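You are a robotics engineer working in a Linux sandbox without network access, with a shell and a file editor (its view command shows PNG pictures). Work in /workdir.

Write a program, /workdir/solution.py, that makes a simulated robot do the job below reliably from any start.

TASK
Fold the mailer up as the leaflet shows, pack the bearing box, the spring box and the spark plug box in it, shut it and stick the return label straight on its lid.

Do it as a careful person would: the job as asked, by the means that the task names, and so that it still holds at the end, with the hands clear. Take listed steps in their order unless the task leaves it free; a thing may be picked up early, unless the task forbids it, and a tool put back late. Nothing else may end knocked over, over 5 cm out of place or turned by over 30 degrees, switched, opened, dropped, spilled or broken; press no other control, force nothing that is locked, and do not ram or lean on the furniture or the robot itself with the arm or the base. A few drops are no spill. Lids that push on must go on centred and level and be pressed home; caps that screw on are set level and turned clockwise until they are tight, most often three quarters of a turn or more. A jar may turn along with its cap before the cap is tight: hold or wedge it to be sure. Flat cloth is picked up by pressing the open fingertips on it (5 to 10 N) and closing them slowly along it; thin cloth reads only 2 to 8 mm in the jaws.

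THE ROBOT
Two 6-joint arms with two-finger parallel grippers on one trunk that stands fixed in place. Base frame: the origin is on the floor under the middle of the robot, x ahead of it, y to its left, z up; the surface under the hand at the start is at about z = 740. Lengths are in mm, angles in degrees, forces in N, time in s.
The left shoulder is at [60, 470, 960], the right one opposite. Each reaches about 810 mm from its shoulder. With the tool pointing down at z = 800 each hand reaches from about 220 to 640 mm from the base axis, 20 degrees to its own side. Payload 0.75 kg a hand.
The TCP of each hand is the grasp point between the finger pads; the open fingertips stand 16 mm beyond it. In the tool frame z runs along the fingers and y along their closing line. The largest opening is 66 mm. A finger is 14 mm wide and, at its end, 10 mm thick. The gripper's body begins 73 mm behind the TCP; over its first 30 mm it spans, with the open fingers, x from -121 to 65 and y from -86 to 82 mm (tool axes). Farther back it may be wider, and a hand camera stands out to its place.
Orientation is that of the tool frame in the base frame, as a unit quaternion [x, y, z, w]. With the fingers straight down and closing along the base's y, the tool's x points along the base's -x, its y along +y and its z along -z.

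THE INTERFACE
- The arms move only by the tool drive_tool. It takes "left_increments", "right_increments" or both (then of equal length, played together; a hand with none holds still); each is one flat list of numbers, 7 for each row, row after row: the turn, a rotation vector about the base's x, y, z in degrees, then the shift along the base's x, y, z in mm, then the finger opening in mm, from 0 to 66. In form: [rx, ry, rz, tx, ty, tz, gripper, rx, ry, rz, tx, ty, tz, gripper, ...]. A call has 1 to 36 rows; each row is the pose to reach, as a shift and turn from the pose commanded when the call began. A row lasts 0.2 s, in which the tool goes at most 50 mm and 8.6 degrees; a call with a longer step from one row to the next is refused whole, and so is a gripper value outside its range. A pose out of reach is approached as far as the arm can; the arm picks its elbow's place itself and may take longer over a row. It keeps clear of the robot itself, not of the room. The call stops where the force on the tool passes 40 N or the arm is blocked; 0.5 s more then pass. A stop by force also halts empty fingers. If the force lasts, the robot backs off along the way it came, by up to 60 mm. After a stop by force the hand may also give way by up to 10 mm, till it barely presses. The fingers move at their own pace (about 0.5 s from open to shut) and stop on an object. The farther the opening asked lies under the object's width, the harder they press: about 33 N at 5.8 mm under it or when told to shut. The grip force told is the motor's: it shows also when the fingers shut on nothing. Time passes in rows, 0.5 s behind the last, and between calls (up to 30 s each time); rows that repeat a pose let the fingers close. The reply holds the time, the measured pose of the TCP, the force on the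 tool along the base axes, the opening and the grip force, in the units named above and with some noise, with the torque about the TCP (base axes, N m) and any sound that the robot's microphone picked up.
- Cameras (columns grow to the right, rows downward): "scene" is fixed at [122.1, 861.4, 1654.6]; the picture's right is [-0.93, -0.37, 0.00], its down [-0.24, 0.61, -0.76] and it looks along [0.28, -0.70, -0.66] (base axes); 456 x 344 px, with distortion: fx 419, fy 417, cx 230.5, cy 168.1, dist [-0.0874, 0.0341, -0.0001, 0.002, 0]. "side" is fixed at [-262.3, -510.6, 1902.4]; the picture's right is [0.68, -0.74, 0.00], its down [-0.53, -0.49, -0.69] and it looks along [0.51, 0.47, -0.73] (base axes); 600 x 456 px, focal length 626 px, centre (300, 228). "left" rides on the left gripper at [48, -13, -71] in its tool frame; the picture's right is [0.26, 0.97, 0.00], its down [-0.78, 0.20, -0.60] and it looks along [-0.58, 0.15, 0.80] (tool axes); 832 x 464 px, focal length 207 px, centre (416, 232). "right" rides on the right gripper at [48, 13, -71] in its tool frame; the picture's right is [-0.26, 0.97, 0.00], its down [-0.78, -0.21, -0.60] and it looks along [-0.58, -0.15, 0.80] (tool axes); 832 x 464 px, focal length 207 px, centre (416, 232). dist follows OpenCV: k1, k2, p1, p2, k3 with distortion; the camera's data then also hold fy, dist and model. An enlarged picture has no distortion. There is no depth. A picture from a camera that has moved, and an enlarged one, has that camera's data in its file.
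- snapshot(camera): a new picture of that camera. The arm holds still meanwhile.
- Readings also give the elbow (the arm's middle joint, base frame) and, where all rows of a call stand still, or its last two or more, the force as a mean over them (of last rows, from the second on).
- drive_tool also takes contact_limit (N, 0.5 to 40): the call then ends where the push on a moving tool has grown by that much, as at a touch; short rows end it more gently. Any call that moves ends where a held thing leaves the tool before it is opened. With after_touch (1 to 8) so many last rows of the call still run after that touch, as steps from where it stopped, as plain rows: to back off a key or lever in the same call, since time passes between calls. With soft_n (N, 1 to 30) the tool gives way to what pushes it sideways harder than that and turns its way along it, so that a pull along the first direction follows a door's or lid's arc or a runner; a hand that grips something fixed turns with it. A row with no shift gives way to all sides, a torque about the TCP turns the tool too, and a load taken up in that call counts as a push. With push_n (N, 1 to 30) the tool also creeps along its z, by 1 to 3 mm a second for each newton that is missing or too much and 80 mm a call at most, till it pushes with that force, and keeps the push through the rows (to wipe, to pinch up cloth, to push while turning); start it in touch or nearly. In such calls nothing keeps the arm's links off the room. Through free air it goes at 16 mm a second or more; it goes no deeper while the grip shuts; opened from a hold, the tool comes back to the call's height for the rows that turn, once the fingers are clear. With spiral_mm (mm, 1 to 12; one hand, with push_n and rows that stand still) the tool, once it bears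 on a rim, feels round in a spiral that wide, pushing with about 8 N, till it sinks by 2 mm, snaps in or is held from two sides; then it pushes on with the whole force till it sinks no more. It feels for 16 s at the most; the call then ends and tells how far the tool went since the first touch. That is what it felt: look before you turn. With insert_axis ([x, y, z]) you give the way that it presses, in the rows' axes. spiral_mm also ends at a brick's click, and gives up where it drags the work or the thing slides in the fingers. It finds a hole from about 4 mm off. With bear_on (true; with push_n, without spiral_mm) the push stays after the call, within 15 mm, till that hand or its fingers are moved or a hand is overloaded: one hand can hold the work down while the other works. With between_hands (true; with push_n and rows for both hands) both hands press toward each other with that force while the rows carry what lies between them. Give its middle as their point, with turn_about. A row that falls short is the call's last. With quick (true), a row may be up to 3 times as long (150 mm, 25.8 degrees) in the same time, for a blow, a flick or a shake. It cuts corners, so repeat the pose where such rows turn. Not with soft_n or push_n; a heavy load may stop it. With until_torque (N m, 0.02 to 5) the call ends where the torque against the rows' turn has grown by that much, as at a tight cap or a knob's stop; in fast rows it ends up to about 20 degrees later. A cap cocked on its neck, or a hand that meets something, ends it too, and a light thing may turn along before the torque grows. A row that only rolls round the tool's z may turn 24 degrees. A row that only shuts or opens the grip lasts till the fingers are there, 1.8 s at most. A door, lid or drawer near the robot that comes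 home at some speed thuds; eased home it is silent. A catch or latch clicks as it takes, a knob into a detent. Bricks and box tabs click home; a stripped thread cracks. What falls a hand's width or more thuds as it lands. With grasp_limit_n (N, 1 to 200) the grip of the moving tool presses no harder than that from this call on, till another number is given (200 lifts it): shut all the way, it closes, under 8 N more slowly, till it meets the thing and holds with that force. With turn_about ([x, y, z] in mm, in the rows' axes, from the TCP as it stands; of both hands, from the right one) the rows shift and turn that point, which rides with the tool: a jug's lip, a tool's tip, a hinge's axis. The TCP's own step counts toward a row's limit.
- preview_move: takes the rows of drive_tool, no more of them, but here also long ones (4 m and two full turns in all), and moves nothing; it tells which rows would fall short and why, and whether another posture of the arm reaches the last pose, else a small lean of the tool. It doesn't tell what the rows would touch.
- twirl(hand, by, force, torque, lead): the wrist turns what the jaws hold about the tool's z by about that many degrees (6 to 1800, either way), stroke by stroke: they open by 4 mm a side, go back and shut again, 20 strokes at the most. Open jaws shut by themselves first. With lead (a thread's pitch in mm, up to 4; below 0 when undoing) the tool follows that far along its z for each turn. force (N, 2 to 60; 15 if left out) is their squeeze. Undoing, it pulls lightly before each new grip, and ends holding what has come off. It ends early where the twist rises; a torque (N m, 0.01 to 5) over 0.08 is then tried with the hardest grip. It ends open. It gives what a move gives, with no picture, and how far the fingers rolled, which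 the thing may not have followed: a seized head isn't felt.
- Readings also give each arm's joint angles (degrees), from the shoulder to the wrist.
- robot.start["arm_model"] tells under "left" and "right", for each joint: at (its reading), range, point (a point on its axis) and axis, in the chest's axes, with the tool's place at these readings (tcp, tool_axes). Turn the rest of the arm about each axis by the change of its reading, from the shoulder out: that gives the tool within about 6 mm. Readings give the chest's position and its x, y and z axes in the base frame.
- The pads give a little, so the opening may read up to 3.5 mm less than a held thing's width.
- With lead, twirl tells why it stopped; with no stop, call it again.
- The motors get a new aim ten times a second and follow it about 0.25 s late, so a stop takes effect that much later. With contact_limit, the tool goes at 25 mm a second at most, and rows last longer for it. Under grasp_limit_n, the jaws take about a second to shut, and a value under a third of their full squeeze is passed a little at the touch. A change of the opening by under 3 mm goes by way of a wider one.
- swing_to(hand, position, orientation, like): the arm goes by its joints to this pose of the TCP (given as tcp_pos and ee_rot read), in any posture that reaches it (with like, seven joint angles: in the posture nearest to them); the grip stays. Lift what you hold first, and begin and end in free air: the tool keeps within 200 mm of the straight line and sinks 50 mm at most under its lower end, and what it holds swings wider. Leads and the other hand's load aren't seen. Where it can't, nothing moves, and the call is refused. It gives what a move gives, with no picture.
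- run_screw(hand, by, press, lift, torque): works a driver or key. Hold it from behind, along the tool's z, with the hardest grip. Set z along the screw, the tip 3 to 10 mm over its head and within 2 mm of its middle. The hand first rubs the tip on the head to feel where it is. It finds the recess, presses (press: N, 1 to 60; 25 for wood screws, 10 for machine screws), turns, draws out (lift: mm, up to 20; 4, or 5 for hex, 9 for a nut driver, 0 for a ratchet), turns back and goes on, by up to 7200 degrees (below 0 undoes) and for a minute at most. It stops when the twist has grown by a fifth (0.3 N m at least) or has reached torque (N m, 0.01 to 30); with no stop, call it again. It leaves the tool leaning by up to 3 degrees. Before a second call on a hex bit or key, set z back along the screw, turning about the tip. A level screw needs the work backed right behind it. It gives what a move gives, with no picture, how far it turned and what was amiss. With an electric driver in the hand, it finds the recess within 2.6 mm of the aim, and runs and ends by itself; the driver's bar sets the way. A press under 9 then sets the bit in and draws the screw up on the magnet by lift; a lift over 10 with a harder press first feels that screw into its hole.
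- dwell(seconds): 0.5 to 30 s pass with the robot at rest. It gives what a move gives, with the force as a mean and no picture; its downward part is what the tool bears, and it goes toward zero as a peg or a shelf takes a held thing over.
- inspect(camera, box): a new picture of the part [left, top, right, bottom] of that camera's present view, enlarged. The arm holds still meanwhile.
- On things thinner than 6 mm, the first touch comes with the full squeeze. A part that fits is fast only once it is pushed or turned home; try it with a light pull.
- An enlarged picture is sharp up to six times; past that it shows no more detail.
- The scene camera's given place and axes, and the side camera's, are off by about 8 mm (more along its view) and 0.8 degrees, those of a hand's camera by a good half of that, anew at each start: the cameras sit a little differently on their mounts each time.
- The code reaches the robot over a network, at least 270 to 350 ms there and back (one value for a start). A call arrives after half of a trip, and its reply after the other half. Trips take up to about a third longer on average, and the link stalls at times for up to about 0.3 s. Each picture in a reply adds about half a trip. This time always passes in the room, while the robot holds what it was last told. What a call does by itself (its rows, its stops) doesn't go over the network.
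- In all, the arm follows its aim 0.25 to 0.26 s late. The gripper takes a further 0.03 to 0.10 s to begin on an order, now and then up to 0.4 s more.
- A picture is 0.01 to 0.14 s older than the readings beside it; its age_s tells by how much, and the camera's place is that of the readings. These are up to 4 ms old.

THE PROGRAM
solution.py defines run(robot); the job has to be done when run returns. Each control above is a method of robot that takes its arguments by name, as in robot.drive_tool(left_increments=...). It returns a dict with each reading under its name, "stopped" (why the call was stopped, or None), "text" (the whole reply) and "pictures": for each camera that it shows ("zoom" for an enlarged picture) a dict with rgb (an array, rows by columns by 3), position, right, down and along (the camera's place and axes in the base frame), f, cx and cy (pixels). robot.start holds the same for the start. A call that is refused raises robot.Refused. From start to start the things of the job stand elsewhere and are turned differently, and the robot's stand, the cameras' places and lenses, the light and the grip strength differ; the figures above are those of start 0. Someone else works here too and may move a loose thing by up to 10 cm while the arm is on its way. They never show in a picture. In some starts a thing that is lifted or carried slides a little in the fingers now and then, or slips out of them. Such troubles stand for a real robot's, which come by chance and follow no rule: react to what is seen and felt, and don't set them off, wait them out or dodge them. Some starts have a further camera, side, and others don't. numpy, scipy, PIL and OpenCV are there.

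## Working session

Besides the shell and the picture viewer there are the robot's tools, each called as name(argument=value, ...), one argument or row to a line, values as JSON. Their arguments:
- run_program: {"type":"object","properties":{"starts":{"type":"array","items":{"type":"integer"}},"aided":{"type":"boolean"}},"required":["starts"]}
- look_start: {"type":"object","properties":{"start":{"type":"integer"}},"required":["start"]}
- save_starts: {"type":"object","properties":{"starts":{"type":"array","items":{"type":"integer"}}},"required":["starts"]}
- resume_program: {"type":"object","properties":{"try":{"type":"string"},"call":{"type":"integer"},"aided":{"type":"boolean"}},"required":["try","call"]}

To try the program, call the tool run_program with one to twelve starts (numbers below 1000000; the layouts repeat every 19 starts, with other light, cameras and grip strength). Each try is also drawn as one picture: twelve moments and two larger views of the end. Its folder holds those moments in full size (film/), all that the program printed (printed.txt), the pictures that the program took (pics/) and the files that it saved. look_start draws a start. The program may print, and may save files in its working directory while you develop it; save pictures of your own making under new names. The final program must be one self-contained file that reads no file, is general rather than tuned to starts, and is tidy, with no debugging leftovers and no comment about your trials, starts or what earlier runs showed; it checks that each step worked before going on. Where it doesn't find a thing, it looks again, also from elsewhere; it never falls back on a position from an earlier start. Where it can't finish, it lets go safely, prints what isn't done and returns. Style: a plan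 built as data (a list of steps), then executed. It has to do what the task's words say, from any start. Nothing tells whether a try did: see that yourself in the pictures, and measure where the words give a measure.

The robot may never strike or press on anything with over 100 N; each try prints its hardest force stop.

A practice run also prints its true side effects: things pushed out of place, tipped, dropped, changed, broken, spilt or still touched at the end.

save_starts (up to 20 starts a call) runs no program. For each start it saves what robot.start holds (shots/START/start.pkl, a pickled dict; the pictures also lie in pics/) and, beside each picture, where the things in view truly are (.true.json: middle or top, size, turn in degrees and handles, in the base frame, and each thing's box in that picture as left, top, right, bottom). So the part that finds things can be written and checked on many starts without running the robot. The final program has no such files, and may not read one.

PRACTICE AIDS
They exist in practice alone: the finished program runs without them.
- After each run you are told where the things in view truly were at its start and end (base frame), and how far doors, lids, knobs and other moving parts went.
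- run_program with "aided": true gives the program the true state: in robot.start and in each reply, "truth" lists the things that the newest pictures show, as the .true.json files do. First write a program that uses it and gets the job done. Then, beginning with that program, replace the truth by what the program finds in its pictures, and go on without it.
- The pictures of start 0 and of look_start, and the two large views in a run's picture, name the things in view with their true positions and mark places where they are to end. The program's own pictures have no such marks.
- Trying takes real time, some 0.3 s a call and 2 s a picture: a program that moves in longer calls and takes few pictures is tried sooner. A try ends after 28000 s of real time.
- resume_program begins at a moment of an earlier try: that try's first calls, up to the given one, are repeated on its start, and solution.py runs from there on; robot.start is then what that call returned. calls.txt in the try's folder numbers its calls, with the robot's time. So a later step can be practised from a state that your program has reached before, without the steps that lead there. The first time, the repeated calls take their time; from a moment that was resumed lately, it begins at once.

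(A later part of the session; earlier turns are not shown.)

```bash
cd /workdir; ls; ls s old w | head -100; wc -l s/*.py
```

```text
old
pics
runs
s
shots
solution.py
start0
w
old:
s_061
s_062
s_063
s_064
s_066
s_069
s_072
s_073
s_074
s_076
solution_074.py
solution_076.py
x_run.py
x_steps.py

s:
a_geo.py
b_bot.py
c_see.py
c_watch.py
d_fold.py
e_pack.py
f_label.py
g_job.py
x_dev.py
x_dry.py

w:
a.png
b.png
cal.pkl
cal.py
dry.py
e1.py
e71.py
e72.py
ed.py
ends.py
env.sh
exp.py
f.txt
geo.py
glue.py
inj.py
inj1.py
kin.py
last.sh
lay.py
lib0.py
lib1.py
mk.py
mont.py
near.py
o1.txt
o2.txt
off.py
p.sh
pp.py
see.py
steps_walls.py
t.py
t10.py
t11.py
t12.py
t13.py
t14.py
t15.py
t16.py
t17.py
t18.py
t19.py
t2.py
t20.py
t21.py
t22.py
t23.py
t24.py
t25.py
t26.py
t3.py
t4.py
t5.py
t6.py
t7.py
t8.py
t9.py
tr.py
vv.py
   329 s/a_geo.py
   192 s/b_bot.py
   361 s/c_see.py
   140 s/c_watch.py
   365 s/d_fold.py
   255 s/e_pack.py
   143 s/f_label.py
   154 s/g_job.py
   110 s/x_dev.py
   102 s/x_dry.py
  2151 total
```

```bash
cd /workdir; cat s/e_pack.py
```

```text
# ---------------------------------------------------------------- packing and shutting

SLOTS = {'bearing box': (-41, 7, 0), 'spring box': (45, -7, 0), 'spark plug box': (4, 0, 7)}
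PACKING_LEAN, ANY_LEAN = [-16], [-33, -16, 0, 16, 30]
HANDY = vec(450, 420)


def grip_point(name):
    return Z * (BOXES[name][2] - 12)


def grip_opening(name):
    return min(66, BOXES[name][1] + 26)


class Packing(Folding):
    """The left hand moves the boxes. A grip is the tool's axes in the box's frame, whose x runs along the box."""

    def other_boxes(self, name):
        return [place.out(box_body(other)) for other, place in self.boxes.items() if other != name]

    def in_tray(self, name):
        return (abs(self.mailer.into(self.boxes[name].origin)[:2]) < (85, 42)).all() and bool(self.locked)

    def grip_room(self, name, place, grip):
        """How much room the left arm has to come down on a box that lies at this place."""
        p, R = place.out(grip_point(name)), place.R @ grip
        marks = [p - R[:, 2] * 100, p]
        if not self.m.can('left', WORLD, [Key(marks[0], R, swing=True, rows=1), *map(Key, marks)]):
            return -1
        others = self.other_boxes(name) + [self.mailer.out(slab) for slab in self.standing()]
        return min(self.room('left', mark, R, grip_opening(name), others) for mark in marks)

    def best_grip(self, name, place, leans):
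        """The grip with the most room, and that room."""
        length, width, _ = BOXES[name]
        options = [(turn(Z * a) @ aim(lean(tilt, 0), X), abs(tilt) / 20)
                   for a in range(0, 360, 90 if length == width else 180) for tilt in leans]
        rated = [(grip, self.grip_room(name, place, grip), cost) for grip, cost in options]
        return max(rated, key=lambda option: min(option[1], 18) - option[2] + option[1] / 100)[:2]

    def seek(self, name):
        """Look for a box all over the table."""
        x, y, _ = self.mailer.origin
        self.find_box(name, self.overview() + self.shoot_from(left=(480, 330, 330, 0, (560, 260)), right=FAR_EYES[0])
                      + self.shoot_from(left=(x - 40, y + 60, 330, -90, (x, y + 60))))

    def sight(self, name, place, slack):
        """Where the box is, if the left hand sees it near this place; else the hand draws back and it is sought."""
        try:
            seen = self.find_box(name, self.shoot('left'))
        except Failed:
            seen = 0
        shift = place.into(self.boxes[name].origin)[:2]
        spin = wrap(self.boxes[name].yaw - place.yaw, 90 if name == 'bearing box' else 180)
        if seen > 0.5 and np.linalg.norm(shift) < slack and abs(spin) < slack:
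            return place.moved(*shift, spin)
        self.go(WORLD, left=[Key(self.m.arms['left'].tips()[0] - self.m.arms['left'].tips()[1][:, 2] * 50)])
        if seen <= 0.5:
            self.seek(name)
        return None

    def fetch(self, name):
        """Draw a box that is hard to grip to a place with more room and more within reach, under one fingertip."""
        start, corners, others = self.boxes[name], filled([box_body(name)]), self.other_boxes(name)
        about = [*others, self.leaflet.out(LEAFLET), *map(self.mailer.out, self.standing(0))]
        inward, top, options = unit((SHOULDER['left'] - start.origin) * (1, 1, 0)), Z * (BOXES[name][2] - 1), []
        for way, far in itertools.product(map(polar, range(0, 360, 30)), (45, 80)):
            places = [Frame(*(start.origin + way * d)[:2], start.yaw) for d in np.linspace(12, far, 5)]
            if min(distance(place.out(corners), about) for place in places) > 6:
                room = self.best_grip(name, places[-1], ANY_LEAN)[1]
                options += [(min(room, 25) - np.linalg.norm(places[-1].origin[:2] - HANDY) / 20, way, far)]
        for _, way, far in sorted(options, key=lambda option: -option[0]):
            for side, tilt in itertools.product((inward, -X), (20, 32, 44, 0, -20)):
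                p, R = start.origin + top - way * 5, aim(side * sind(tilt) + Z * cosd(tilt), side)
                marks = [p - R[:, 2] * 100, p, p + way * far, p + way * far - R[:, 2] * 100]
                if (min(self.room('left', mark, R, 0, others) for mark in marks) > 6
                        and self.m.can('left', WORLD, [Key(marks[0], R, swing=True), *map(Key, marks)])):
                    return self.draw(name, p - start.origin, R, way, far)

    def draw(self, name, p, R, way, far):
        self.go(WORLD, left=[Key(self.boxes[name].origin + p - R[:, 2] * 100, R, 66, swing=True)])
        place = self.sight(name, self.boxes[name], 15)
        if place:
            p, pull = place.origin + p, way * 4 - Z * 7
            self.go(WORLD, left=[Key(p + Z * 16, grip=0), Key(p, rows=3), Key(p, push=-Z * 7, rows=3), Key(push=pull, rows=2),
                                 Key(p + way * far, push=pull, rows=far // 5), Key(rows=3), Key(p + way * far + Z * 19),
                                 Key(p + way * far - R[:, 2] * 100, grip=66)])
            self.find_box(name, self.shoot('left'))

    def pick(self, name, leans):
        """Lift a box; tells the grip."""
        p, opening = grip_point(name), grip_opening(name)
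        for _ in range(5):
            place = self.boxes[name]
            grip, room = self.best_grip(name, place, leans)
            if room < 2:
                raise Failed(f'the {name} is out of reach')
            self.go(place, left=[Key(p - grip[:, 2] * 100, grip, 66, swing=True)])
            place = self.sight(name, place, 15)
            if place:
                self.go(place, left=[Key(p - grip[:, 2] * 30 + Z * 5, grip)])
                place = self.sight(name, place, 6)
            if place:
                break
        else:
            raise Failed(f'the {name} is not clearly seen')
        self.go(place, left=[Key(p - grip[:, 2] * 25, grip, opening, rows=2), Key(p, rows=3), Key(p, grip=0, rows=4), Key(rows=2)])
        self.check_grip(name)
        self.loads['left'] = name, grip
        self.go(place, True, left=[Key(p + Z * 20, rows=2), Key(p - grip[:, 2] * 70 + Z * 20)])
        self.check_grip(name)
        return grip

    def grips(self, name):
        return -6 < self.m.opening('left') - BOXES[name][1] < 4

    def check_grip(self, name):
        if not self.grips(name):
            raise Failed(f'the {name} is not between the jaws')

    def set_down(self, place):
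        name, grip = self.loads['left']
        p = grip_point(name)
        self.go(place, True, left=[Key(p - grip[:, 2] * 70 + Z * 20, grip, swing=True), Key(p + Z * 20), Key(p + Z, rows=3)])
        self.check_grip(name)
        del self.loads['left']
        self.go(place, left=[Key(grip=grip_opening(name), rows=3), Key(rows=1), Key(p - grip[:, 2] * 30), Key(p - grip[:, 2] * 100, grip=66)])
        self.find_box(name, self.shoot('left'))

    def put_back(self):
        """A box that is still between the jaws goes back to where it was taken from."""
        name, p = self.loads['left'][0], self.m.arms['left'].tips()[0]
        if self.grips(name):
            self.go(WORLD, True, left=[Key((p[0], y, max(p[2], TABLE + 105))) for y in (p[1], max(p[1], 320))])
            self.set_down(self.boxes[name])
        self.loads.pop('left', None)

    def sweep(self):
        """Convex bodies round all places that the blank and the hands at work on it will pass."""
        blank = np.vstack(OUTLINES)
        parts = [place.out(blank) for place in [*self.glide(self.station('back'), 1, 9), self.station('ears')]]
        parts += [self.station(stage).out(np.vstack([blank, room])) for stage, room in (('front', FLAP_ROOM), ('tray', EAR_ROOM))]
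        return [np.vstack([corners - Z * 80, corners + Z * 80]) for corners in parts]

    def well_placed(self, name, place, zone, room=5):
        return ((not zone or distance(place.out(filled([box_body(name)])), zone) > 15 + room)
                and self.best_grip(name, place, PACKING_LEAN)[1] > room)

    def set_aside(self, name, zone=()):
        """Unless a box lies clear of the zone and can be gripped for packing, move it to the nearest place where it does."""
        if self.tries:
            self.seek(name)
        for _ in range(3):
            if not self.in_tray(name) and self.best_grip(name, self.boxes[name], ANY_LEAN)[1] < 8:
                self.fetch(name)
        if self.in_tray(name) or self.well_placed(name, self.boxes[name], zone):
            return
        grip = self.pick(name, ANY_LEAN)
        start, corners, others = self.boxes[name], filled([box_body(name)]), self.other_boxes(name)

        def gap(place):
            return distance(place.out(corners), others)
        places = [Frame(*p) for p in itertools.product(range(320, 590, 25), range(360, 536, 25), range(0, 360, 45))
                  if p[1] <= max(460, self.leaflet.origin[1] + 430)]
        for place in sorted(places, key=lambda place: np.linalg.norm(place.origin - start.origin) - 5 * min(gap(place), 60)):
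            if (gap(place) > 22 and self.leaflet.into(place.out(corners))[:, 1].min() > -430
                    and self.grip_room(name, place, grip) > 7 and self.well_placed(name, place, zone, 10)):
                return self.set_down(place)
        raise Failed(f'there is no room for the {name}')

    def make_room(self, name):
        self.set_aside(name, self.sweep())

    def pack(self, name):
        """Lower a box into the tray, allowing for how far it has slid in the jaws."""
        self.set_aside(name)
        if self.in_tray(name):
            return
        self.pick(name, PACKING_LEAN)
        (x, tilt, drop), width = SLOTS[name], BOXES[name][1]
        R = turn(Y * tilt) @ turn(Z * 90) @ aim(lean(PACKING_LEAN[0], 0), X)
        p, above = vec(x, 4, CARD + drop + abs(sind(tilt)) * width / 2) + grip_point(name), vec(x / 2, -4, 105)
        self.go(None, True, left=[Key((-300, -50, 130), R, swing=True)], right=[self.parked('right')])
        self.check_mailer(self.shoot('right'))
        self.go(None, True, left=[Key(above)])
        views = self.shoot('left', 'right')
        self.check_mailer(views[1:])
        self.check_grip(name)
        held = self.mailer.moved(*above[:2], 90, above[2] - grip_point(name)[2])
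        found, seen = measure(views[:1], name, box_body(name) @ turn(X * tilt).T, held)
        p -= Y * held.into(found.origin)[0] * (seen > 0.25)
        self.go(None, True, left=[Key(p + (-x / 10, 0, 25)), Key(p, rows=4)])
        del self.loads['left']
        self.go(left=[Key(rows=1), Key(grip=width + 7, rows=3), Key(rows=1), Key(p + (-x / 8, 0, 30), rows=3), Key(above), Key(grip=66, rows=3)])
        self.find_box(name, self.shoot('left'))
        self.go(left=[Key((-250, -40, 130))])
        if not self.in_tray(name):
            raise Failed(f'the {name} is not in the tray')


class Shutting(Packing):
    """The lid goes down with its wings and its tuck inside."""

    def fold_wing(self, hand):
        s, wing = SIDE[hand], f'{hand} wing'
        poses = {0: (1, 27, -4), 80: (-15, 42, -5), 156: (-25, 36, -15)}

        def key(a, gap=0, **how):
            flex = 0 if gap else 6 * cosd(a) * min(a / 15, 1)
            return self.bear(wing, {**self.angles, 'lid': self.angles['lid'] + flex, wing: a}, (s * 132, 176),
                             slant(*along(a, poses), s), gap, force=3, **how)
        self.push_over(hand, key, self.angles[wing], 146)

    def crease_tuck(self):
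        """Slip the jaws over the tuck and turn them about its hinge."""
        def key(a, grip, back=0, rows=2, swing=False):
            Rf, tf = fold_up({**self.angles, 'tuck': a})['tuck']
            body = Rf @ polar(122 - a * 0.15)
            return Key(Rf @ vec(22, 240, CARD / 2) + tf + body * back, aim(body, -X), grip, rows=rows, swing=swing)
        rest = self.angles['tuck']
        self.go(left=[key(rest, 44, 75, None, True), key(rest, 44, rows=5), key(rest, 7, rows=3)]
                + [key(a, 7) for a in np.linspace(rest, 94, 11)])
        self.m.wait(6)
        self.go(left=[key(a, 7, rows=1) for a in np.linspace(88, 52, 8)] + [key(52, 30, rows=3), key(52, 30, 75, 4)])

    def tuck_key(self, lid, tuck, reach, force, tilt, grip, side=0, gap=0, rows=2):
        """The front fingertip bears on the tuck, `reach` from its hinge; the other one stands over the lid."""
        back = np.interp(tuck, (75, 95), (91, 84.5))
        Rf, tf = fold_up({'back': back, 'lid': lid + 90 - back, 'tuck': tuck})['tuck']
        R, normal = aim(lean(side, tilt), -X), Rf[:, 2]
        front = -np.sign(R[1, 1])
        edge = vec(5 * np.tanh(8 * normal @ R[:, 0]), front * (grip / 2 + 7 * np.clip(front * 8 * normal @ R[:, 1], 0, 1)), 0)
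        return Key(Rf @ vec(np.interp(lid, (0, 50), (20, 42)), 229.5 + reach, -gap) + tf, R, grip, normal * force, rows, edge)

    def lid_key(self, lid, tilt, grip, force=1, drag=0, gap=0, rows=2):
        """The rear fingertip bears on the lid."""
        Rf, tf = fold_up({'back': 86, 'lid': lid + 4})['lid']
        R = aim(lean(-22, tilt), -X)
        return Key(Rf @ vec(42, 204, -gap) + tf, R, grip, Rf[:, 2] * force + Rf[:, 1] * drag, rows, (0, np.sign(R[1, 1]) * grip / 2, 0))

    def shut(self):
        """With the jaws astride the corner of lid and tuck, bring the tuck down behind the front wall; press the lid home."""
        lid, tuck = self.angles['back'] + self.angles['lid'] - 90, self.angles['tuck']
        start = self.tuck_key(lid, tuck, 35, 0, 5, 66, -28, gap=15, rows=None)
        self.go(left=[Key(start.p + (0, -25, 45), start.R, 66, at=start.at, swing=True), start])
        path = [(lid, tuck, 35, 0, 5, 66, -28), (13, 64, 35, 2.5, 0, 66, -26), (30, 74, 34, 3.5, -12, 66, -24),
                (45, 90, 33, 5, -24, 48, -22), (55, 107, 33, 6, -30, 37, -22), (69, 103, 32, 4.5, -28, 37, -22)]
        self.both('left', [self.tuck_key(*row) for a, b in zip(path, path[1:]) for row in np.linspace(a, b, 4)[1:]], -4 * X)
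        self.both('left', [self.lid_key(71, -12, 44, rows=3), self.lid_key(74, -5, 66, rows=3)]
                  + [self.lid_key(a, -5, 66, 3) for a in (79, 84, 89)] + [self.lid_key(91, -5, 66, 12, 5, rows=4)], -4 * X)
        self.m.wait(15)
        self.both('left', [self.lid_key(90, -5, 66, 0, gap=gap) for gap in (0, 10, 60)], -4 * X)
```

```bash
cd /workdir; cat s/b_bot.py; cat w/near.py
```

```text
# ---------------------------------------------------------------- moving

class Key:
    """A pose to pass through, in the frame of the move.

    p: where the point `at` (tool axes, from between the fingertips) goes; R: tool axes; grip: the opening;
    push: the force that the fingertips exert; rows: how long it takes; swing: go there by the joints.
    """

    def __init__(self, p=None, R=None, grip=None, push=(0, 0, 0), rows=None, at=(0, 0, 0), swing=False):
        self.p, self.R, self.grip, self.push = p, R, grip, vec(push)
        self.rows, self.at, self.swing = rows, vec(at), swing


class Arm:
    """What is known of one arm: the errors of its readings, and what it was last told."""

    def __init__(self, hand):
        self.hand, self.offset, self.trail = hand, np.zeros(6), np.zeros(6)
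        self.command = self.q = self.push = self.grip = self.adrift = None

    def read(self, reply):
        """The joint angles as the motors read them."""
        h = self.hand
        near = np.radians(np.delete(reply[h + '_joint angles'], 2)) * SENSE[h]
        q = inverse(h, vec(reply[h + '_tcp_pos']), Rotation.from_quat(reply[h + '_ee_rot']).as_matrix(), near)
        return near if q is None else q

    def tips(self, q=None):
        """The point between the fingertips and the tool axes; by default where they were last sent."""
        p, R = forward(self.hand, self.q if q is None else q)
        return p + R[:, 2] * TIP, R

    def ease(self, frame, keys, q):
        """The least leeway of the joints on the way from q through these keys."""
        try:
            return min(leeway(q), *(leeway(row[0]) for row in self.route(frame, [Key(), *keys], q)))
        except Failed:
            return -1

    def route(self, frame, keys, q=None, count=None):
        """Joint angles, push and opening for each row through these keys, or through the first few of them."""
        h, q, push, grip, rows = self.hand, self.q if q is None else q, self.push, self.grip, []
        for i, key in enumerate(keys[:count]):
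            p0, R0 = self.tips(q)
            R1 = R0 if key.R is None else frame.R @ key.R
            p1 = p0 if key.p is None else frame.out(key.p) - R1 @ key.at
            push1, grip1, q0 = frame.R @ key.push, grip if key.grip is None else key.grip, q
            if key.swing:
                q1 = max(postures(h, p1 - R1[:, 2] * TIP, R1), default=None,
                         key=lambda q: min(self.ease(frame, keys[i + 1:], q), 12))
                if leeway(q1) < 0:
                    raise Failed(f'the {h} hand cannot reach {np.round(p1)}')
                n = key.rows or int(np.degrees(abs(q1 - q0) * vec(0.25, 0.25, 0.2, 0.14, 0.16, 0.13)).max() * 1.3) + 2
            else:
                spin = rotvec(R1 @ R0.T)
                n = key.rows or int(max(np.linalg.norm(p1 - p0) / 25, np.linalg.norm(spin) / 5)) + 1
            for t in np.arange(1, n + 1) / n:
                if key.swing:
                    q = raised(h, q0 + (q1 - q0) * t, lowest(h, q0)[2] * (1 - t) + lowest(h, q1)[2] * t)
                else:
                    R = turn(spin * t) @ R0
                    near, q = q, inverse(h, p0 + (p1 - p0) * t - R[:, 2] * TIP, R, q)
                    if leeway(q) < 0 or abs(q - near).max() > 1:
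                        raise Failed(f'the {h} hand cannot go straight to {np.round(p1)}')
                rows.append((q, push + (push1 - push) * t, grip + (grip1 - grip) * t if key.rows else grip1))
            push, grip = push1, grip1
        return rows

    def advance(self, q, push, grip):
        """The pose and opening to command so that the soft joints come to rest at q."""
        h = self.hand
        load = give(h, q, push)
        self.trail = np.clip(self.trail + np.degrees(q + load - self.q - give(h, q, self.push)) / 0.08, -1, 1)
        self.q, self.push, self.grip = q, push, grip
        sag, play = droop(h, q)
        return (*forward(h, q - self.offset - sag + play * self.trail + load), grip)


class Motion:
    """Both arms, driven in true coordinates."""

    def __init__(self, robot):
        self.robot, self.reply, self.heard = robot, robot.start, ''
        self.arms = {h: Arm(h) for h in HANDS}

    def anchor(self, hand):
        """Make the command known by aiming the arm at where it stands."""
        arm = self.arms[hand]
        q = arm.read(self.reply)
        p, R = arm.command = forward(hand, q - droop(hand, q)[0])
        try:
            self.reply = self.robot.swing_to(hand=hand, position=list(p), orientation=list(Rotation.from_matrix(R).as_quat()),
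                                             like=self.reply[hand + '_joint angles'])
            arm.adrift = False
        except self.robot.Refused:
            arm.adrift = True
        return q

    def settle(self, hand):
        """Start afresh from where the arm stands."""
        arm = self.arms[hand]
        arm.q, arm.push, arm.trail = self.anchor(hand) + arm.offset, np.zeros(3), np.zeros(6)
        if arm.grip is None:
            arm.grip = float(np.clip(self.reply[hand + '_opening'], 0, 66))

    def verify(self, hand):
        """In free air: start afresh if the arm is not where it was sent."""
        arm = self.arms[hand]
        if arm.adrift or self.astray(hand) > 6 or abs(arm.read(self.reply) + arm.offset - arm.q).max() > 0.3:
            self.settle(hand)

    def astray(self, hand):
        """How far the fingertips are from where they were sent."""
        arm = self.arms[hand]
        return np.linalg.norm(arm.tips(arm.read(self.reply) + arm.offset)[0] - arm.tips()[0])

    def bodies(self, hand):
        """The convex parts of the gripper and the arm, where the readings put them."""
        p, R, joints, _ = chain(hand, self.arms[hand].read(self.reply))
        cube = block(*[(-42, 42)] * 3)
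        return ([p + (part + Z * TIP) @ R.T for part in gripper_parts(self.opening(hand))]
                + [np.vstack([joints[i] + cube, joints[i + 1] + cube]) for i in (1, 2)])

    def opening(self, hand):
        return self.reply[hand + '_opening']

    def can(self, hand, frame, keys):
        try:
            return bool(self.arms[hand].route(frame, keys))
        except Failed:
            return False

    def go(self, frame, keys, carrying=False):
        """Play the keys of one hand or both together. After an opening swing, make sure of where the arm has got to."""
        routes, self.heard = {h: self.arms[h].route(frame, k) for h, k in keys.items()}, ''
        swings = {h: self.arms[h].route(frame, k, count=1) for h, k in keys.items() if k[0].swing}
        if swings:
            self.play(swings, carrying)
            for h in swings:
                self.verify(h)
            routes = {h: self.arms[h].route(frame, k[k[0].swing:]) for h, k in keys.items() if k[k[0].swing:]}
        if routes:
            self.play(routes, carrying)

    def play(self, routes, carrying):
        """Unless carrying, what leaves the jaws is no reason to stop."""
        rows = [{h: self.arms[h].advance(*r[min(i, len(r) - 1)]) for h, r in routes.items()}
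                for i in range(max(map(len, routes.values())))]
        while rows:
            rows = self.paced(rows)
            count = -(-len(rows) // -(-len(rows) // 36))
            why = self.send(rows[:count])
            if why and not carrying and 'left the tool' in why:
                count = int(re.search(r'row (\d+)', why)[1]) - 1
                idle = {h: (*arm.command, arm.grip) for h, arm in self.arms.items()}
                rows = [{**idle, **row} for row in rows]
                for h in HANDS:
                    self.anchor(h)
            elif why:
                for h in HANDS:
                    self.settle(h)
                raise Failed(why)
            rows = rows[count:]

    def paced(self, rows):
        """The rows, with more put in wherever a step would be too long."""
        last, paced = {h: self.arms[h].command for h in rows[0]}, []
        for row in rows:
            steps = {h: (p - last[h][0], rotvec(R @ last[h][1].T)) for h, (p, R, _) in row.items()}
            n = int(max(max(np.linalg.norm(d) / 49, np.linalg.norm(r) / 8.5) for d, r in steps.values())) + 1
            paced += [{h: (last[h][0] + d * t, turn(r * t) @ last[h][1], row[h][2]) for h, (d, r) in steps.items()}
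                      for t in np.arange(1, n + 1) / n]
            last = row
        return paced

    def send(self, rows):
        """One call; tells why it ended early, if it did."""
        increments = {}
        for h in rows[0]:
            p0, R0 = self.arms[h].command
            increments[h + '_increments'] = [float(v) for p, R, grip in (row[h] for row in rows)
                                             for v in (*rotvec(R @ R0.T), *(p - p0), grip)]
            self.arms[h].command = rows[-1][h][:2]
        self.reply = self.robot.drive_tool(**increments)
        lines = self.reply['text'].splitlines()
        self.heard += ''.join(line for line in lines if line.startswith('heard'))
        return self.reply['stopped'] or next((line for line in lines if 'out of reach' in line), None)

    def wait(self, seconds):
        self.reply = self.robot.dwell(seconds=seconds)

def experiment(j,plan):
    try: experiment2(j,plan)
    except Failed as e: print('FAILED',e)
def experiment2(j,plan):
    K=int(re.findall(r'\d+',os.getcwd())[-1])
    j.i=0; j.survey(); j.i=3
    if K==5:
        print(f3(j.boxes['spark plug box'])); j.make_room('spark plug box'); return print(f3(j.boxes['spark plug box']))
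    name,yaw,x={8:('spark plug box',90,255),27:('bearing box',45,220),141:('spark plug box',80,230)}[K]
    grip=j.pick(name,ANY_LEAN); j.set_down(max((Frame(320,470,yaw+a) for a in(0,180)),key=lambda P:j.grip_room(name,P,grip)))
    j.draw(name,Z*(BOXES[name][2]-1),aim(X*sind(20)+Z*cosd(20),-X),-X,320-x); print('parked',f3(j.boxes[name]),j.best_grip(name,j.boxes[name],ANY_LEAN)[1])
    j.tries=1; j.set_aside(name); print('after',f3(j.boxes[name]),j.best_grip(name,j.boxes[name],PACKING_LEAN)[1])
    j.pick(name,PACKING_LEAN); j.set_down(j.boxes[name]); print('picked')
```

```bash
cd /workdir; cat s/g_job.py s/f_label.py
```

```text
# ---------------------------------------------------------------- the plan

class Step:
    """what: in words; action, details: the method and its arguments; hold: how the mailer is held meanwhile;
    bends: the angles that it should leave hinges at; least: the angles that show it is done;
    slack: how much less will do after two tries; locks: those hinges then stay as they are; tries: how often to try.
    """

    def __init__(self, what, action, *details, hold=None, bends=None, least=None, slack=0, locks=False, tries=4):
        self.what, self.action, self.details, self.hold = what, action, details, hold
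        self.bends, self.least, self.slack, self.locks, self.tries = bends or {}, least or {}, slack, locks, tries


def ear_steps(hand):
    hold, front, back = (OTHER[hand], 'clamp'), f'{hand} front ear', f'{hand} back ear'
    return [Step(f'fold the {front} in', Job.fold_ear, hand, 'front', hold=hold, bends={front: 91}, least={front: 68}),
            Step(f'fold the {back} in', Job.fold_ear, hand, 'back', hold=hold, bends={back: 93, front: 86, 'back': 75},
                 least={back: 68}),
            Step(f'set the {front} square again', Job.fold_ear, hand, 'front', 104, 1, hold=hold, bends={front: 91},
                 least={front: 85}, slack=8)]


def side_steps(hand):
    hold, outer, inner = (OTHER[hand], 'clamp'), f'{hand} outer', f'{hand} inner'
    square = dict.fromkeys([outer, inner, f'{hand} front ear', f'{hand} back ear'], 90)
    return [Step('stand the back wall upright', Job.nudge_back_wall, hand, hold=hold, bends={'back': 87},
                 least={'back': 83}, slack=5),
            Step(f'lift the {hand} side flap', Job.nick, hand, SIDE_FLAP[hand], 4, 52, hold=hold, bends={inner: 8}, least={inner: 3.5}),
            Step(f'raise the {hand} side', Job.raise_side, hand, hold=hold, bends={outer: 48, inner: 14}, least={outer: 32}),
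            Step(f'roll the {hand} side over and lock it', Job.roll_side, hand, hold=hold, bends=square,
                 least={outer: 82, inner: 80}, locks=True)]


def make_plan():
    by_right, by_left = ('right', 'press', (0, -6), (14, 0), (-1, 0, 0)), ('left', 'press', (15, 15), (-16, 4), (1, 0, 0))
    by_flap, by_wall = ('right', 'press', (214, 0), (9, 0), (-1, 0, 0)), ('right', 'steady')
    return [
        Step('look round', Job.survey),
        *(Step(f'move the {name} out of the way', Job.make_room, name) for name in BOXES),
        Step('lay the blank square', Job.slide, 'back', tries=10),
        Step('lift the lid end', Job.nick, 'left', LID_FLAP, 3.8, 40, hold=by_right, bends={'back': 5}, least={'back': 2}),
        Step('raise the back wall', Job.lift, 'left', LID_FLAP, 68, 12, 2.2, 12, hold=by_right,
             bends={'back': 30, 'lid': 0}, least={'back': 24}),
        Step('turn the blank', Job.slide, 'front', tries=6),
        Step('lift the front edge', Job.nick, 'right', FRONT_FLAP, 2.7, 36, hold=by_left, bends={'front': 9}, least={'front': 5}),
        Step('raise the front wall', Job.lift, 'right', FRONT_FLAP, 100, 9, 2.5, 0.5, hold=by_left,
             bends={'front': 53}, least={'front': 32}),
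        Step('fold the back wall up', Job.set_back_wall, hold=by_flap,
             bends={'back': 87, 'lid': 0, 'left back ear': -12, 'right back ear': -12}, least={'back': 84}, slack=6),
        Step('fold the front wall up', Job.set_front_wall, hold=by_flap,
             bends={'front': 87, 'left front ear': -9, 'right front ear': -9}, least={'front': 74}),
        Step('lay the tray square', Job.carry, 'ears', hold=('right', 'clamp')),
        *ear_steps('right'),
        Step('bring the tray to the middle', Job.carry, 'tray', hold=('left', 'clamp', 32, 12)),
        *ear_steps('left'), *side_steps('left'), *side_steps('right'),
        *(Step(f'pack the {name}', Job.pack, name, tries=6) for name in BOXES),
        Step('fold the right wing in', Job.fold_wing, 'right', hold=('left', 'clamp', 32, 12),
             bends={'right wing': 92, 'lid': 2}, least={'right wing': 78}),
        Step('fold the left wing in', Job.fold_wing, 'left', hold=('right', 'clamp', 28, 8),
             bends={'left wing': 92, 'lid': 2}, least={'left wing': 78}),
        Step('crease the tuck', Job.crease_tuck, hold=by_wall, bends={'tuck': 50, 'lid': 3}, least={'tuck': 32}),
        Step('shut the lid', Job.shut, hold=by_wall, bends={'lid': 92, 'tuck': 90}, least={'lid': 84}),
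        Step('stick the label on', Job.stick_label, tries=8),
        Step('press the label down', Job.press_label, tries=2),
        Step('press the lid home', Job.press_home, tries=2),
    ]


class Job(Labelling):
    """Carries out the steps: each is checked, and tried again if it has not worked."""

    laying = None

    def reached(self, step):
        done = all(self.angles[hinge] >= least - step.slack * (self.tries > 1) for hinge, least in step.least.items())
        if done and step.locks:
            self.locked.update(step.bends)
        return done

    def withdraw(self, hand):
        """Back a hand away from whatever it touches."""
        p, R = self.m.arms[hand].tips()
        grip = min(66, max(self.m.opening(hand), 0) + 12)
        for way in (-R[:, 2] * 80 + Z * 10, Z * 80, -R[:, 2] * 30):
            try:
                return self.go(WORLD, **{hand: [Key(grip=grip, rows=3), Key(p + way, rows=6)]})
            except Failed:
                pass

    def stand_back(self):
        """Set down a box, and take the hands off the mailer."""
        if 'left' in self.loads:
            self.put_back()
        for hand in self.free_hands():
            if self.m.arms[hand].tips()[0][2] < TABLE + 200:
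                self.withdraw(hand)
        self.let_go()

    def keep_in_place(self, step):
        """If the open mailer has been moved far from where it was last laid, lay it there again."""
        if step.action in (Job.slide, Job.carry):
            self.laying = step
        elif self.laying and self.angles['lid'] < 45 and not self.mailer.near(self.station(*self.laying.details), 40, 15):
            self.attempt(self.laying, False)

    def attempt(self, step, after_trouble):
        if after_trouble:
            self.stand_back()
        if self.errors and step.action is not Job.survey:
            if after_trouble:
                self.look(step.bends, step.bends)
            if step.least and self.reached(step):
                return True
            self.keep_in_place(step)
            self.secure(step.hold)
        step.action(self, *step.details)
        if step.least:
            self.look(step.bends, step.least)
        return self.reached(step)

    def perform(self, step):
        trouble = None
        for self.tries in range(step.tries):
            try:
                if self.attempt(step, bool(trouble)):
                    return
                trouble = None
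            except (Failed, self.m.robot.Refused) as why:
                trouble = why
            print(f'{self.m.reply["time"]:.0f} s, {step.what}: {trouble or "it does not stay"}')
        raise Failed(trouble or 'it does not stay')

    def finish(self):
        for _ in range(3):
            try:
                self.stand_back()
                return self.go(WORLD, **{hand: [gaze(hand, 400, 330, 420, 180, (480, 250))] for hand in self.free_hands()})
            except (Failed, self.m.robot.Refused) as why:
                print(f'clear the hands: {why}')


def run(robot):
    job, plan = Job(Motion(robot)), make_plan()
    for i, step in enumerate(plan):
        try:
            job.perform(step)
        except Failed as why:
            print(f'Could not {step.what}: {why}.', 'Not done:', *(f'- {rest.what}' for rest in plan[i:]), sep='\n')
            break
    else:
        print('The mailer is folded, packed, shut and labelled.')
    job.finish()


# ---------------------------------------------------------------- the label

LID_TOP, JAW_SLOPE, HOVER = 65.0, 21.0, 45.0


class Labelling(Shutting):
    """Poses on the label are in its frame: y from the free end, which is gripped, toward the end on the feeder."""

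    label_grip = None

    def label_key(self, shift=(0, 0, 0), grip=0, back=0, **how):
        askew, camera = self.label_grip
        body = polar(askew - 90, JAW_SLOPE)
        return Key(vec(min(askew * 0.4, 16), -27, 0) + shift + body * back, aim(body, polar(askew) * camera), grip, **how)

    def label_spot(self):
        return self.mailer.moved(20, z=LID_TOP)

    def label_room(self, grip):
        """How much room the right arm has to peel and lay the label with this grip."""
        self.label_grip, room = grip, [15]
        keys = [self.label_key(Z * 30, back=60), self.label_key(), self.label_key(Z * 90)]
        for place in self.label, self.label_spot().moved(z=10):
            p, R = place.out(keys[0].p), place.R @ keys[0].R
            room += [max((self.m.arms['right'].ease(place, keys, q) for q in postures('right', p - R[:, 2] * TIP, R)), default=-1)]
            room += [distance(place.out(key.p) + gripper_points(26) @ R.T, [PLATFORM]) - 10 for key in keys]
        return min(room) - abs(grip[0] - 30) / 20 - (grip[1] > 0)

    def sight_label(self, views, place, body=LABEL, slack=25):
        """Shift and turn of the label from this place, or None if the pictures do not show it there."""
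        x, y, z = place.out(body).mean(0)
        rough, score = search(views, 'paper', z, [body], [grown(body, 15)], ((x - slack, x + slack), (y - slack, y + slack)),
                              place.yaw + np.arange(-slack, slack + 1, 3), 2)
        found, seen = measure(views, 'paper', body, rough.moved(z=place.origin[2] - TABLE))
        return vec(*place.into(found.origin)[:2], wrap(found.yaw - place.yaw)) if score > 0.3 and seen > 0.3 else None

    def from_above(self):
        x, y, _ = self.label_spot().origin
        return self.shoot_from(left=(min(x, 400), max(y, -10), LID_TOP + 235, -90, (x, y)))

    def touch_lid(self, place, keys):
        """Swing the shut left hand in to the first key and play the rest; it leans more where the mailer is far off."""
        upright, leaning = ([Key(keys[0].p, aim(lean(*tilt), -X), 0, swing=True), *keys[1:]] for tilt in ((-15, 0), (-32, -15)))
        self.go(place, left=upright if self.m.can('left', place, upright) else leaning)

    def stroke_lid(self, x, way):
        """Draw the lid this way under one fingertip; where the lid can go no farther, the whole mailer follows."""
        p, pull = vec(x, 0, LID_TOP + 2), unit(way) * 5 - Z * 10
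        self.touch_lid(self.mailer, [Key(p + Z * 60), Key(p + Z * 10), Key(p, rows=2), Key(p, push=-Z * 10, rows=3),
                                     Key(push=pull, rows=2), Key(p + way, push=pull, rows=int(np.linalg.norm(way) / 5) + 3),
                                     Key(rows=3), Key(p + way + Z * 60)])

    def draw_back(self):
        """If the shut mailer has been moved far from its place, draw it back; a label in the jaws waits over the feeder."""
        way = self.mailer.into(self.station('tray').origin)
        if np.linalg.norm(way) > 40:
            if self.loads:
                self.go(self.label, True, right=[self.label_key((0, 5, 90), swing=True)])
            self.stroke_lid(0, way)
            self.mailer = self.mailer.moved(*way[:2] * 0.9)
            self.look()

    def peel_label(self):
        """Find the label from above and check it from near by; the check is waived once it keeps being found in one place."""
        before = self.label
        self.find_label(self.overview()[1:])
        sure = self.tries > 1 and np.linalg.norm(self.label.origin - before.origin) < 5
        self.label_grip = max(itertools.product(range(0, 76, 5), (-1, 1)), key=self.label_room)
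        key = self.label_key
        self.go(self.label, right=[key((0, 0, 30), 66, 60, swing=True)])
        miss = self.sight_label(self.shoot('right'), self.label)
        if not sure and (miss is None or abs(miss).max() > 12):
            raise Failed('the label is not where it was')
        self.go(self.label, right=[key((0, 0, 0), 26, 30), key((0, -3, 0), 26, rows=4), key(rows=5), key(rows=2)])
        self.go(self.label, True, right=[key((0, 0, 8), rows=3), key((0, 3, 25), rows=5), key((0, 8, 50), rows=6), key((0, 5, 90), rows=6)])
        self.loads['right'] = 'label'

    def aim_label(self):
        """Hold the label over the lid and see how it sits in the jaws; tells the frame that will put it on its spot.

        Gripped aslant, the label turns and creeps a little as it flattens out.
        """
        key, spot = self.label_key, self.label_spot().moved(y=-2, yaw=2)
        pivot, axis = key().p, polar(self.label_grip[0])
        hanging = (LABEL - pivot) @ turn(-axis * JAW_SLOPE).T + pivot
        self.go(spot, True, right=[key((0, 0, 90), swing=True), key((0, 0, HOVER))])
        aimed = spot
        for _ in range(3):
            views = self.from_above()
            self.check_mailer(views)
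            miss = self.sight_label(views, spot.moved(z=HOVER), hanging, 40)
            if miss is None:
                del self.loads['right']
                raise Failed('the label is not between the jaws')
            if abs(miss[:2]).max() < 4 and abs(miss[2]) < 1.3:
                break
            aimed = aimed.moved(yaw=-miss[2]).moved(*-miss[:2])
            self.go(aimed, True, right=[key((0, 0, HOVER), rows=4)])
        return aimed

    def lay_label(self):
        """The right hand lowers the label; the left pins its far end while the right slips off."""
        key, spot, aimed = self.label_key, self.label_spot(), self.aim_label()
        self.go(spot, True, left=[Key((-60, 10, 70), aim(lean(-30, 0), -X), 0, swing=True)])
        self.go(aimed, True, right=[key((0, 3, 28), rows=3), key((0, 1, 12), rows=6)])
        self.go(spot, left=[Key((0, 22, 20)), Key((0, 22, 2), rows=3), Key(push=-Z * 15, rows=5)])
        self.go(aimed, right=[key((0, 1, 16), 10, rows=3), key((0, 1, 16), 10, 10, rows=5), key((0, 1, 8), 10, 32, rows=6),
                              key((0, 1, 8), 10, 54, rows=4), key((0, 0, 80), 10, 54)])
        self.go(spot, left=[Key(rows=3), Key((0, 22, 15)), Key((-60, 10, 60))])
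        self.label_on_lid()
        del self.loads['right']

    def stick_label(self):
        if self.sight_label(self.views, self.label_spot()) is None or self.loads:
            self.draw_back()
            if not self.loads:
                self.peel_label()
            self.lay_label()

    def label_on_lid(self):
        miss = self.sight_label(self.from_above(), self.label_spot())
        if miss is None:
            raise Failed('the label is not on the lid')
        return miss

    def press_label(self):
        """Dab the label down all over, and see that it lies straight."""
        push, keys = (0, -2, -7), [Key((0, 30, 60))]
        for y, x in [*itertools.product((30, 15, 0, -15, -30), (0, -24, 24)), (-44, -20)]:
            keys += [Key((x, y, 14)), Key((x, y, 2), rows=2), Key(push=push, rows=2), Key(push=push, rows=1), Key((x, y, 14), rows=2)]
        self.touch_lid(self.label_spot().moved(*self.label_on_lid()), [*keys, Key((-30, 0, 70))])
        askew = self.label_on_lid()[2]
        if abs(askew) > 5:
            raise Failed(f'the label lies {abs(askew):.0f} degrees askew')

    def press_home(self):
        """Draw the lid up to the front wall, beside the label, and see that it is down."""
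        self.stroke_lid(-32, -Y * 14)
        self.look()
        if self.angles['back'] + self.angles['lid'] < 172:
            raise Failed('the lid stands open')
```

```bash
cd /workdir; ls runs | tail -20; cat runs/083_start141/log.txt | cut -c1-260 | tail -40
```

```text
080_start68
081_start132
081_start133
081_start134
081_start135
081_start136
081_start137
081_start138
081_start139
081_start140
081_start141
081_start142
081_start143
082_start141
082_start27
082_start8
083_start141
083_start27
083_start5
083_start8
hits [97 73 97 87 97 85 97 87 95 90 95 86 97 85 97 82 97 85 97 83]
    box [18, 19] bearing box [409.5 367.9  -6.1] 0.53 [ 5. -5.] 1 z [740.0, 759.0] tilt 0
    box [18, 19] spring box [451.6 523.2 156.6] 0.3 [ 6. -6.] 2 z [740.0, 758.0] tilt 0
    box [18, 19] spark plug box [298.6 343.6  38.9] 0.44 [ 5. -2.] 0 z [740.0, 762.0] tilt 0
        t93 l[-1,-2,112] e[-1,-2,2] g66 F5
    box [19, 20] spark plug box [297.8 341.9  37.9] 1.0 [ 4. -4.] -1 z [740.0, 762.0] tilt 0
        t96 l[1,-2,47] e[1,-2,2] g66 F4
    box [20, 21] spark plug box [297.8 341.9  37.7] 1.0 [ 4. -4.] -1 z [740.0, 762.0] tilt 0
        t102 l[0,0,9] e[0,0,-1] g23 F5
        t104 l[0,1,99] e[0,1,-1] g23 F5
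        t110 l[1,-1,12] e[1,-1,1] g23 F4
        t113 l[1,2,109] e[1,2,-1] g66 F5
    box [21, 22] spark plug box [321.  470.5  80.7] 1.0 [ 4. -5.] 0 z [740.0, 762.0] tilt 0
        t119 l[354,472,855] e[-1,2,0] g66 F7
    box [22, 23] spark plug box [320.8 469.8  80.6] 1.0 [ 4. -5.] 0 z [740.0, 762.0] tilt 0
        t131 l[264,471,854] e[-1,2,-1] g66 F5
    box [23, 24] spark plug box [238.9 468.   79.7] 1.0 [ 5. -5.] -1 z [740.0, 762.0] tilt 0
        t138 l[473,299,1066] e[-1,1,0] g66 F12 r[474,-299,1065] e[-1,-1,-1] g66 F14
        t149 l[478,295,976] e[1,-2,0] g66 F8 r[337,-225,1008] e[1,0,1] g66 F7
        t164 l[290,122,974] e[1,1,0] g66 F6
    box [28, 29] spark plug box [239.1 471.1  80.3] 0.38 [ 5. -2.] -1 z [740.0, 762.0] tilt 0
        t179 l[270,472,856] e[2,0,1] g66 F3
    box [29, 30] spark plug box [238.6 467.7  80.1] 1.0 [ 5. -5.] -1 z [740.0, 762.0] tilt 0
      t185 stopped in row 17 (left hand): the force on the tool passed its limit at 40 N (the readings are from after the stop); the commanded pose is now the measured one
        t187 l[237,468,765] e[0,0,0] F3
```

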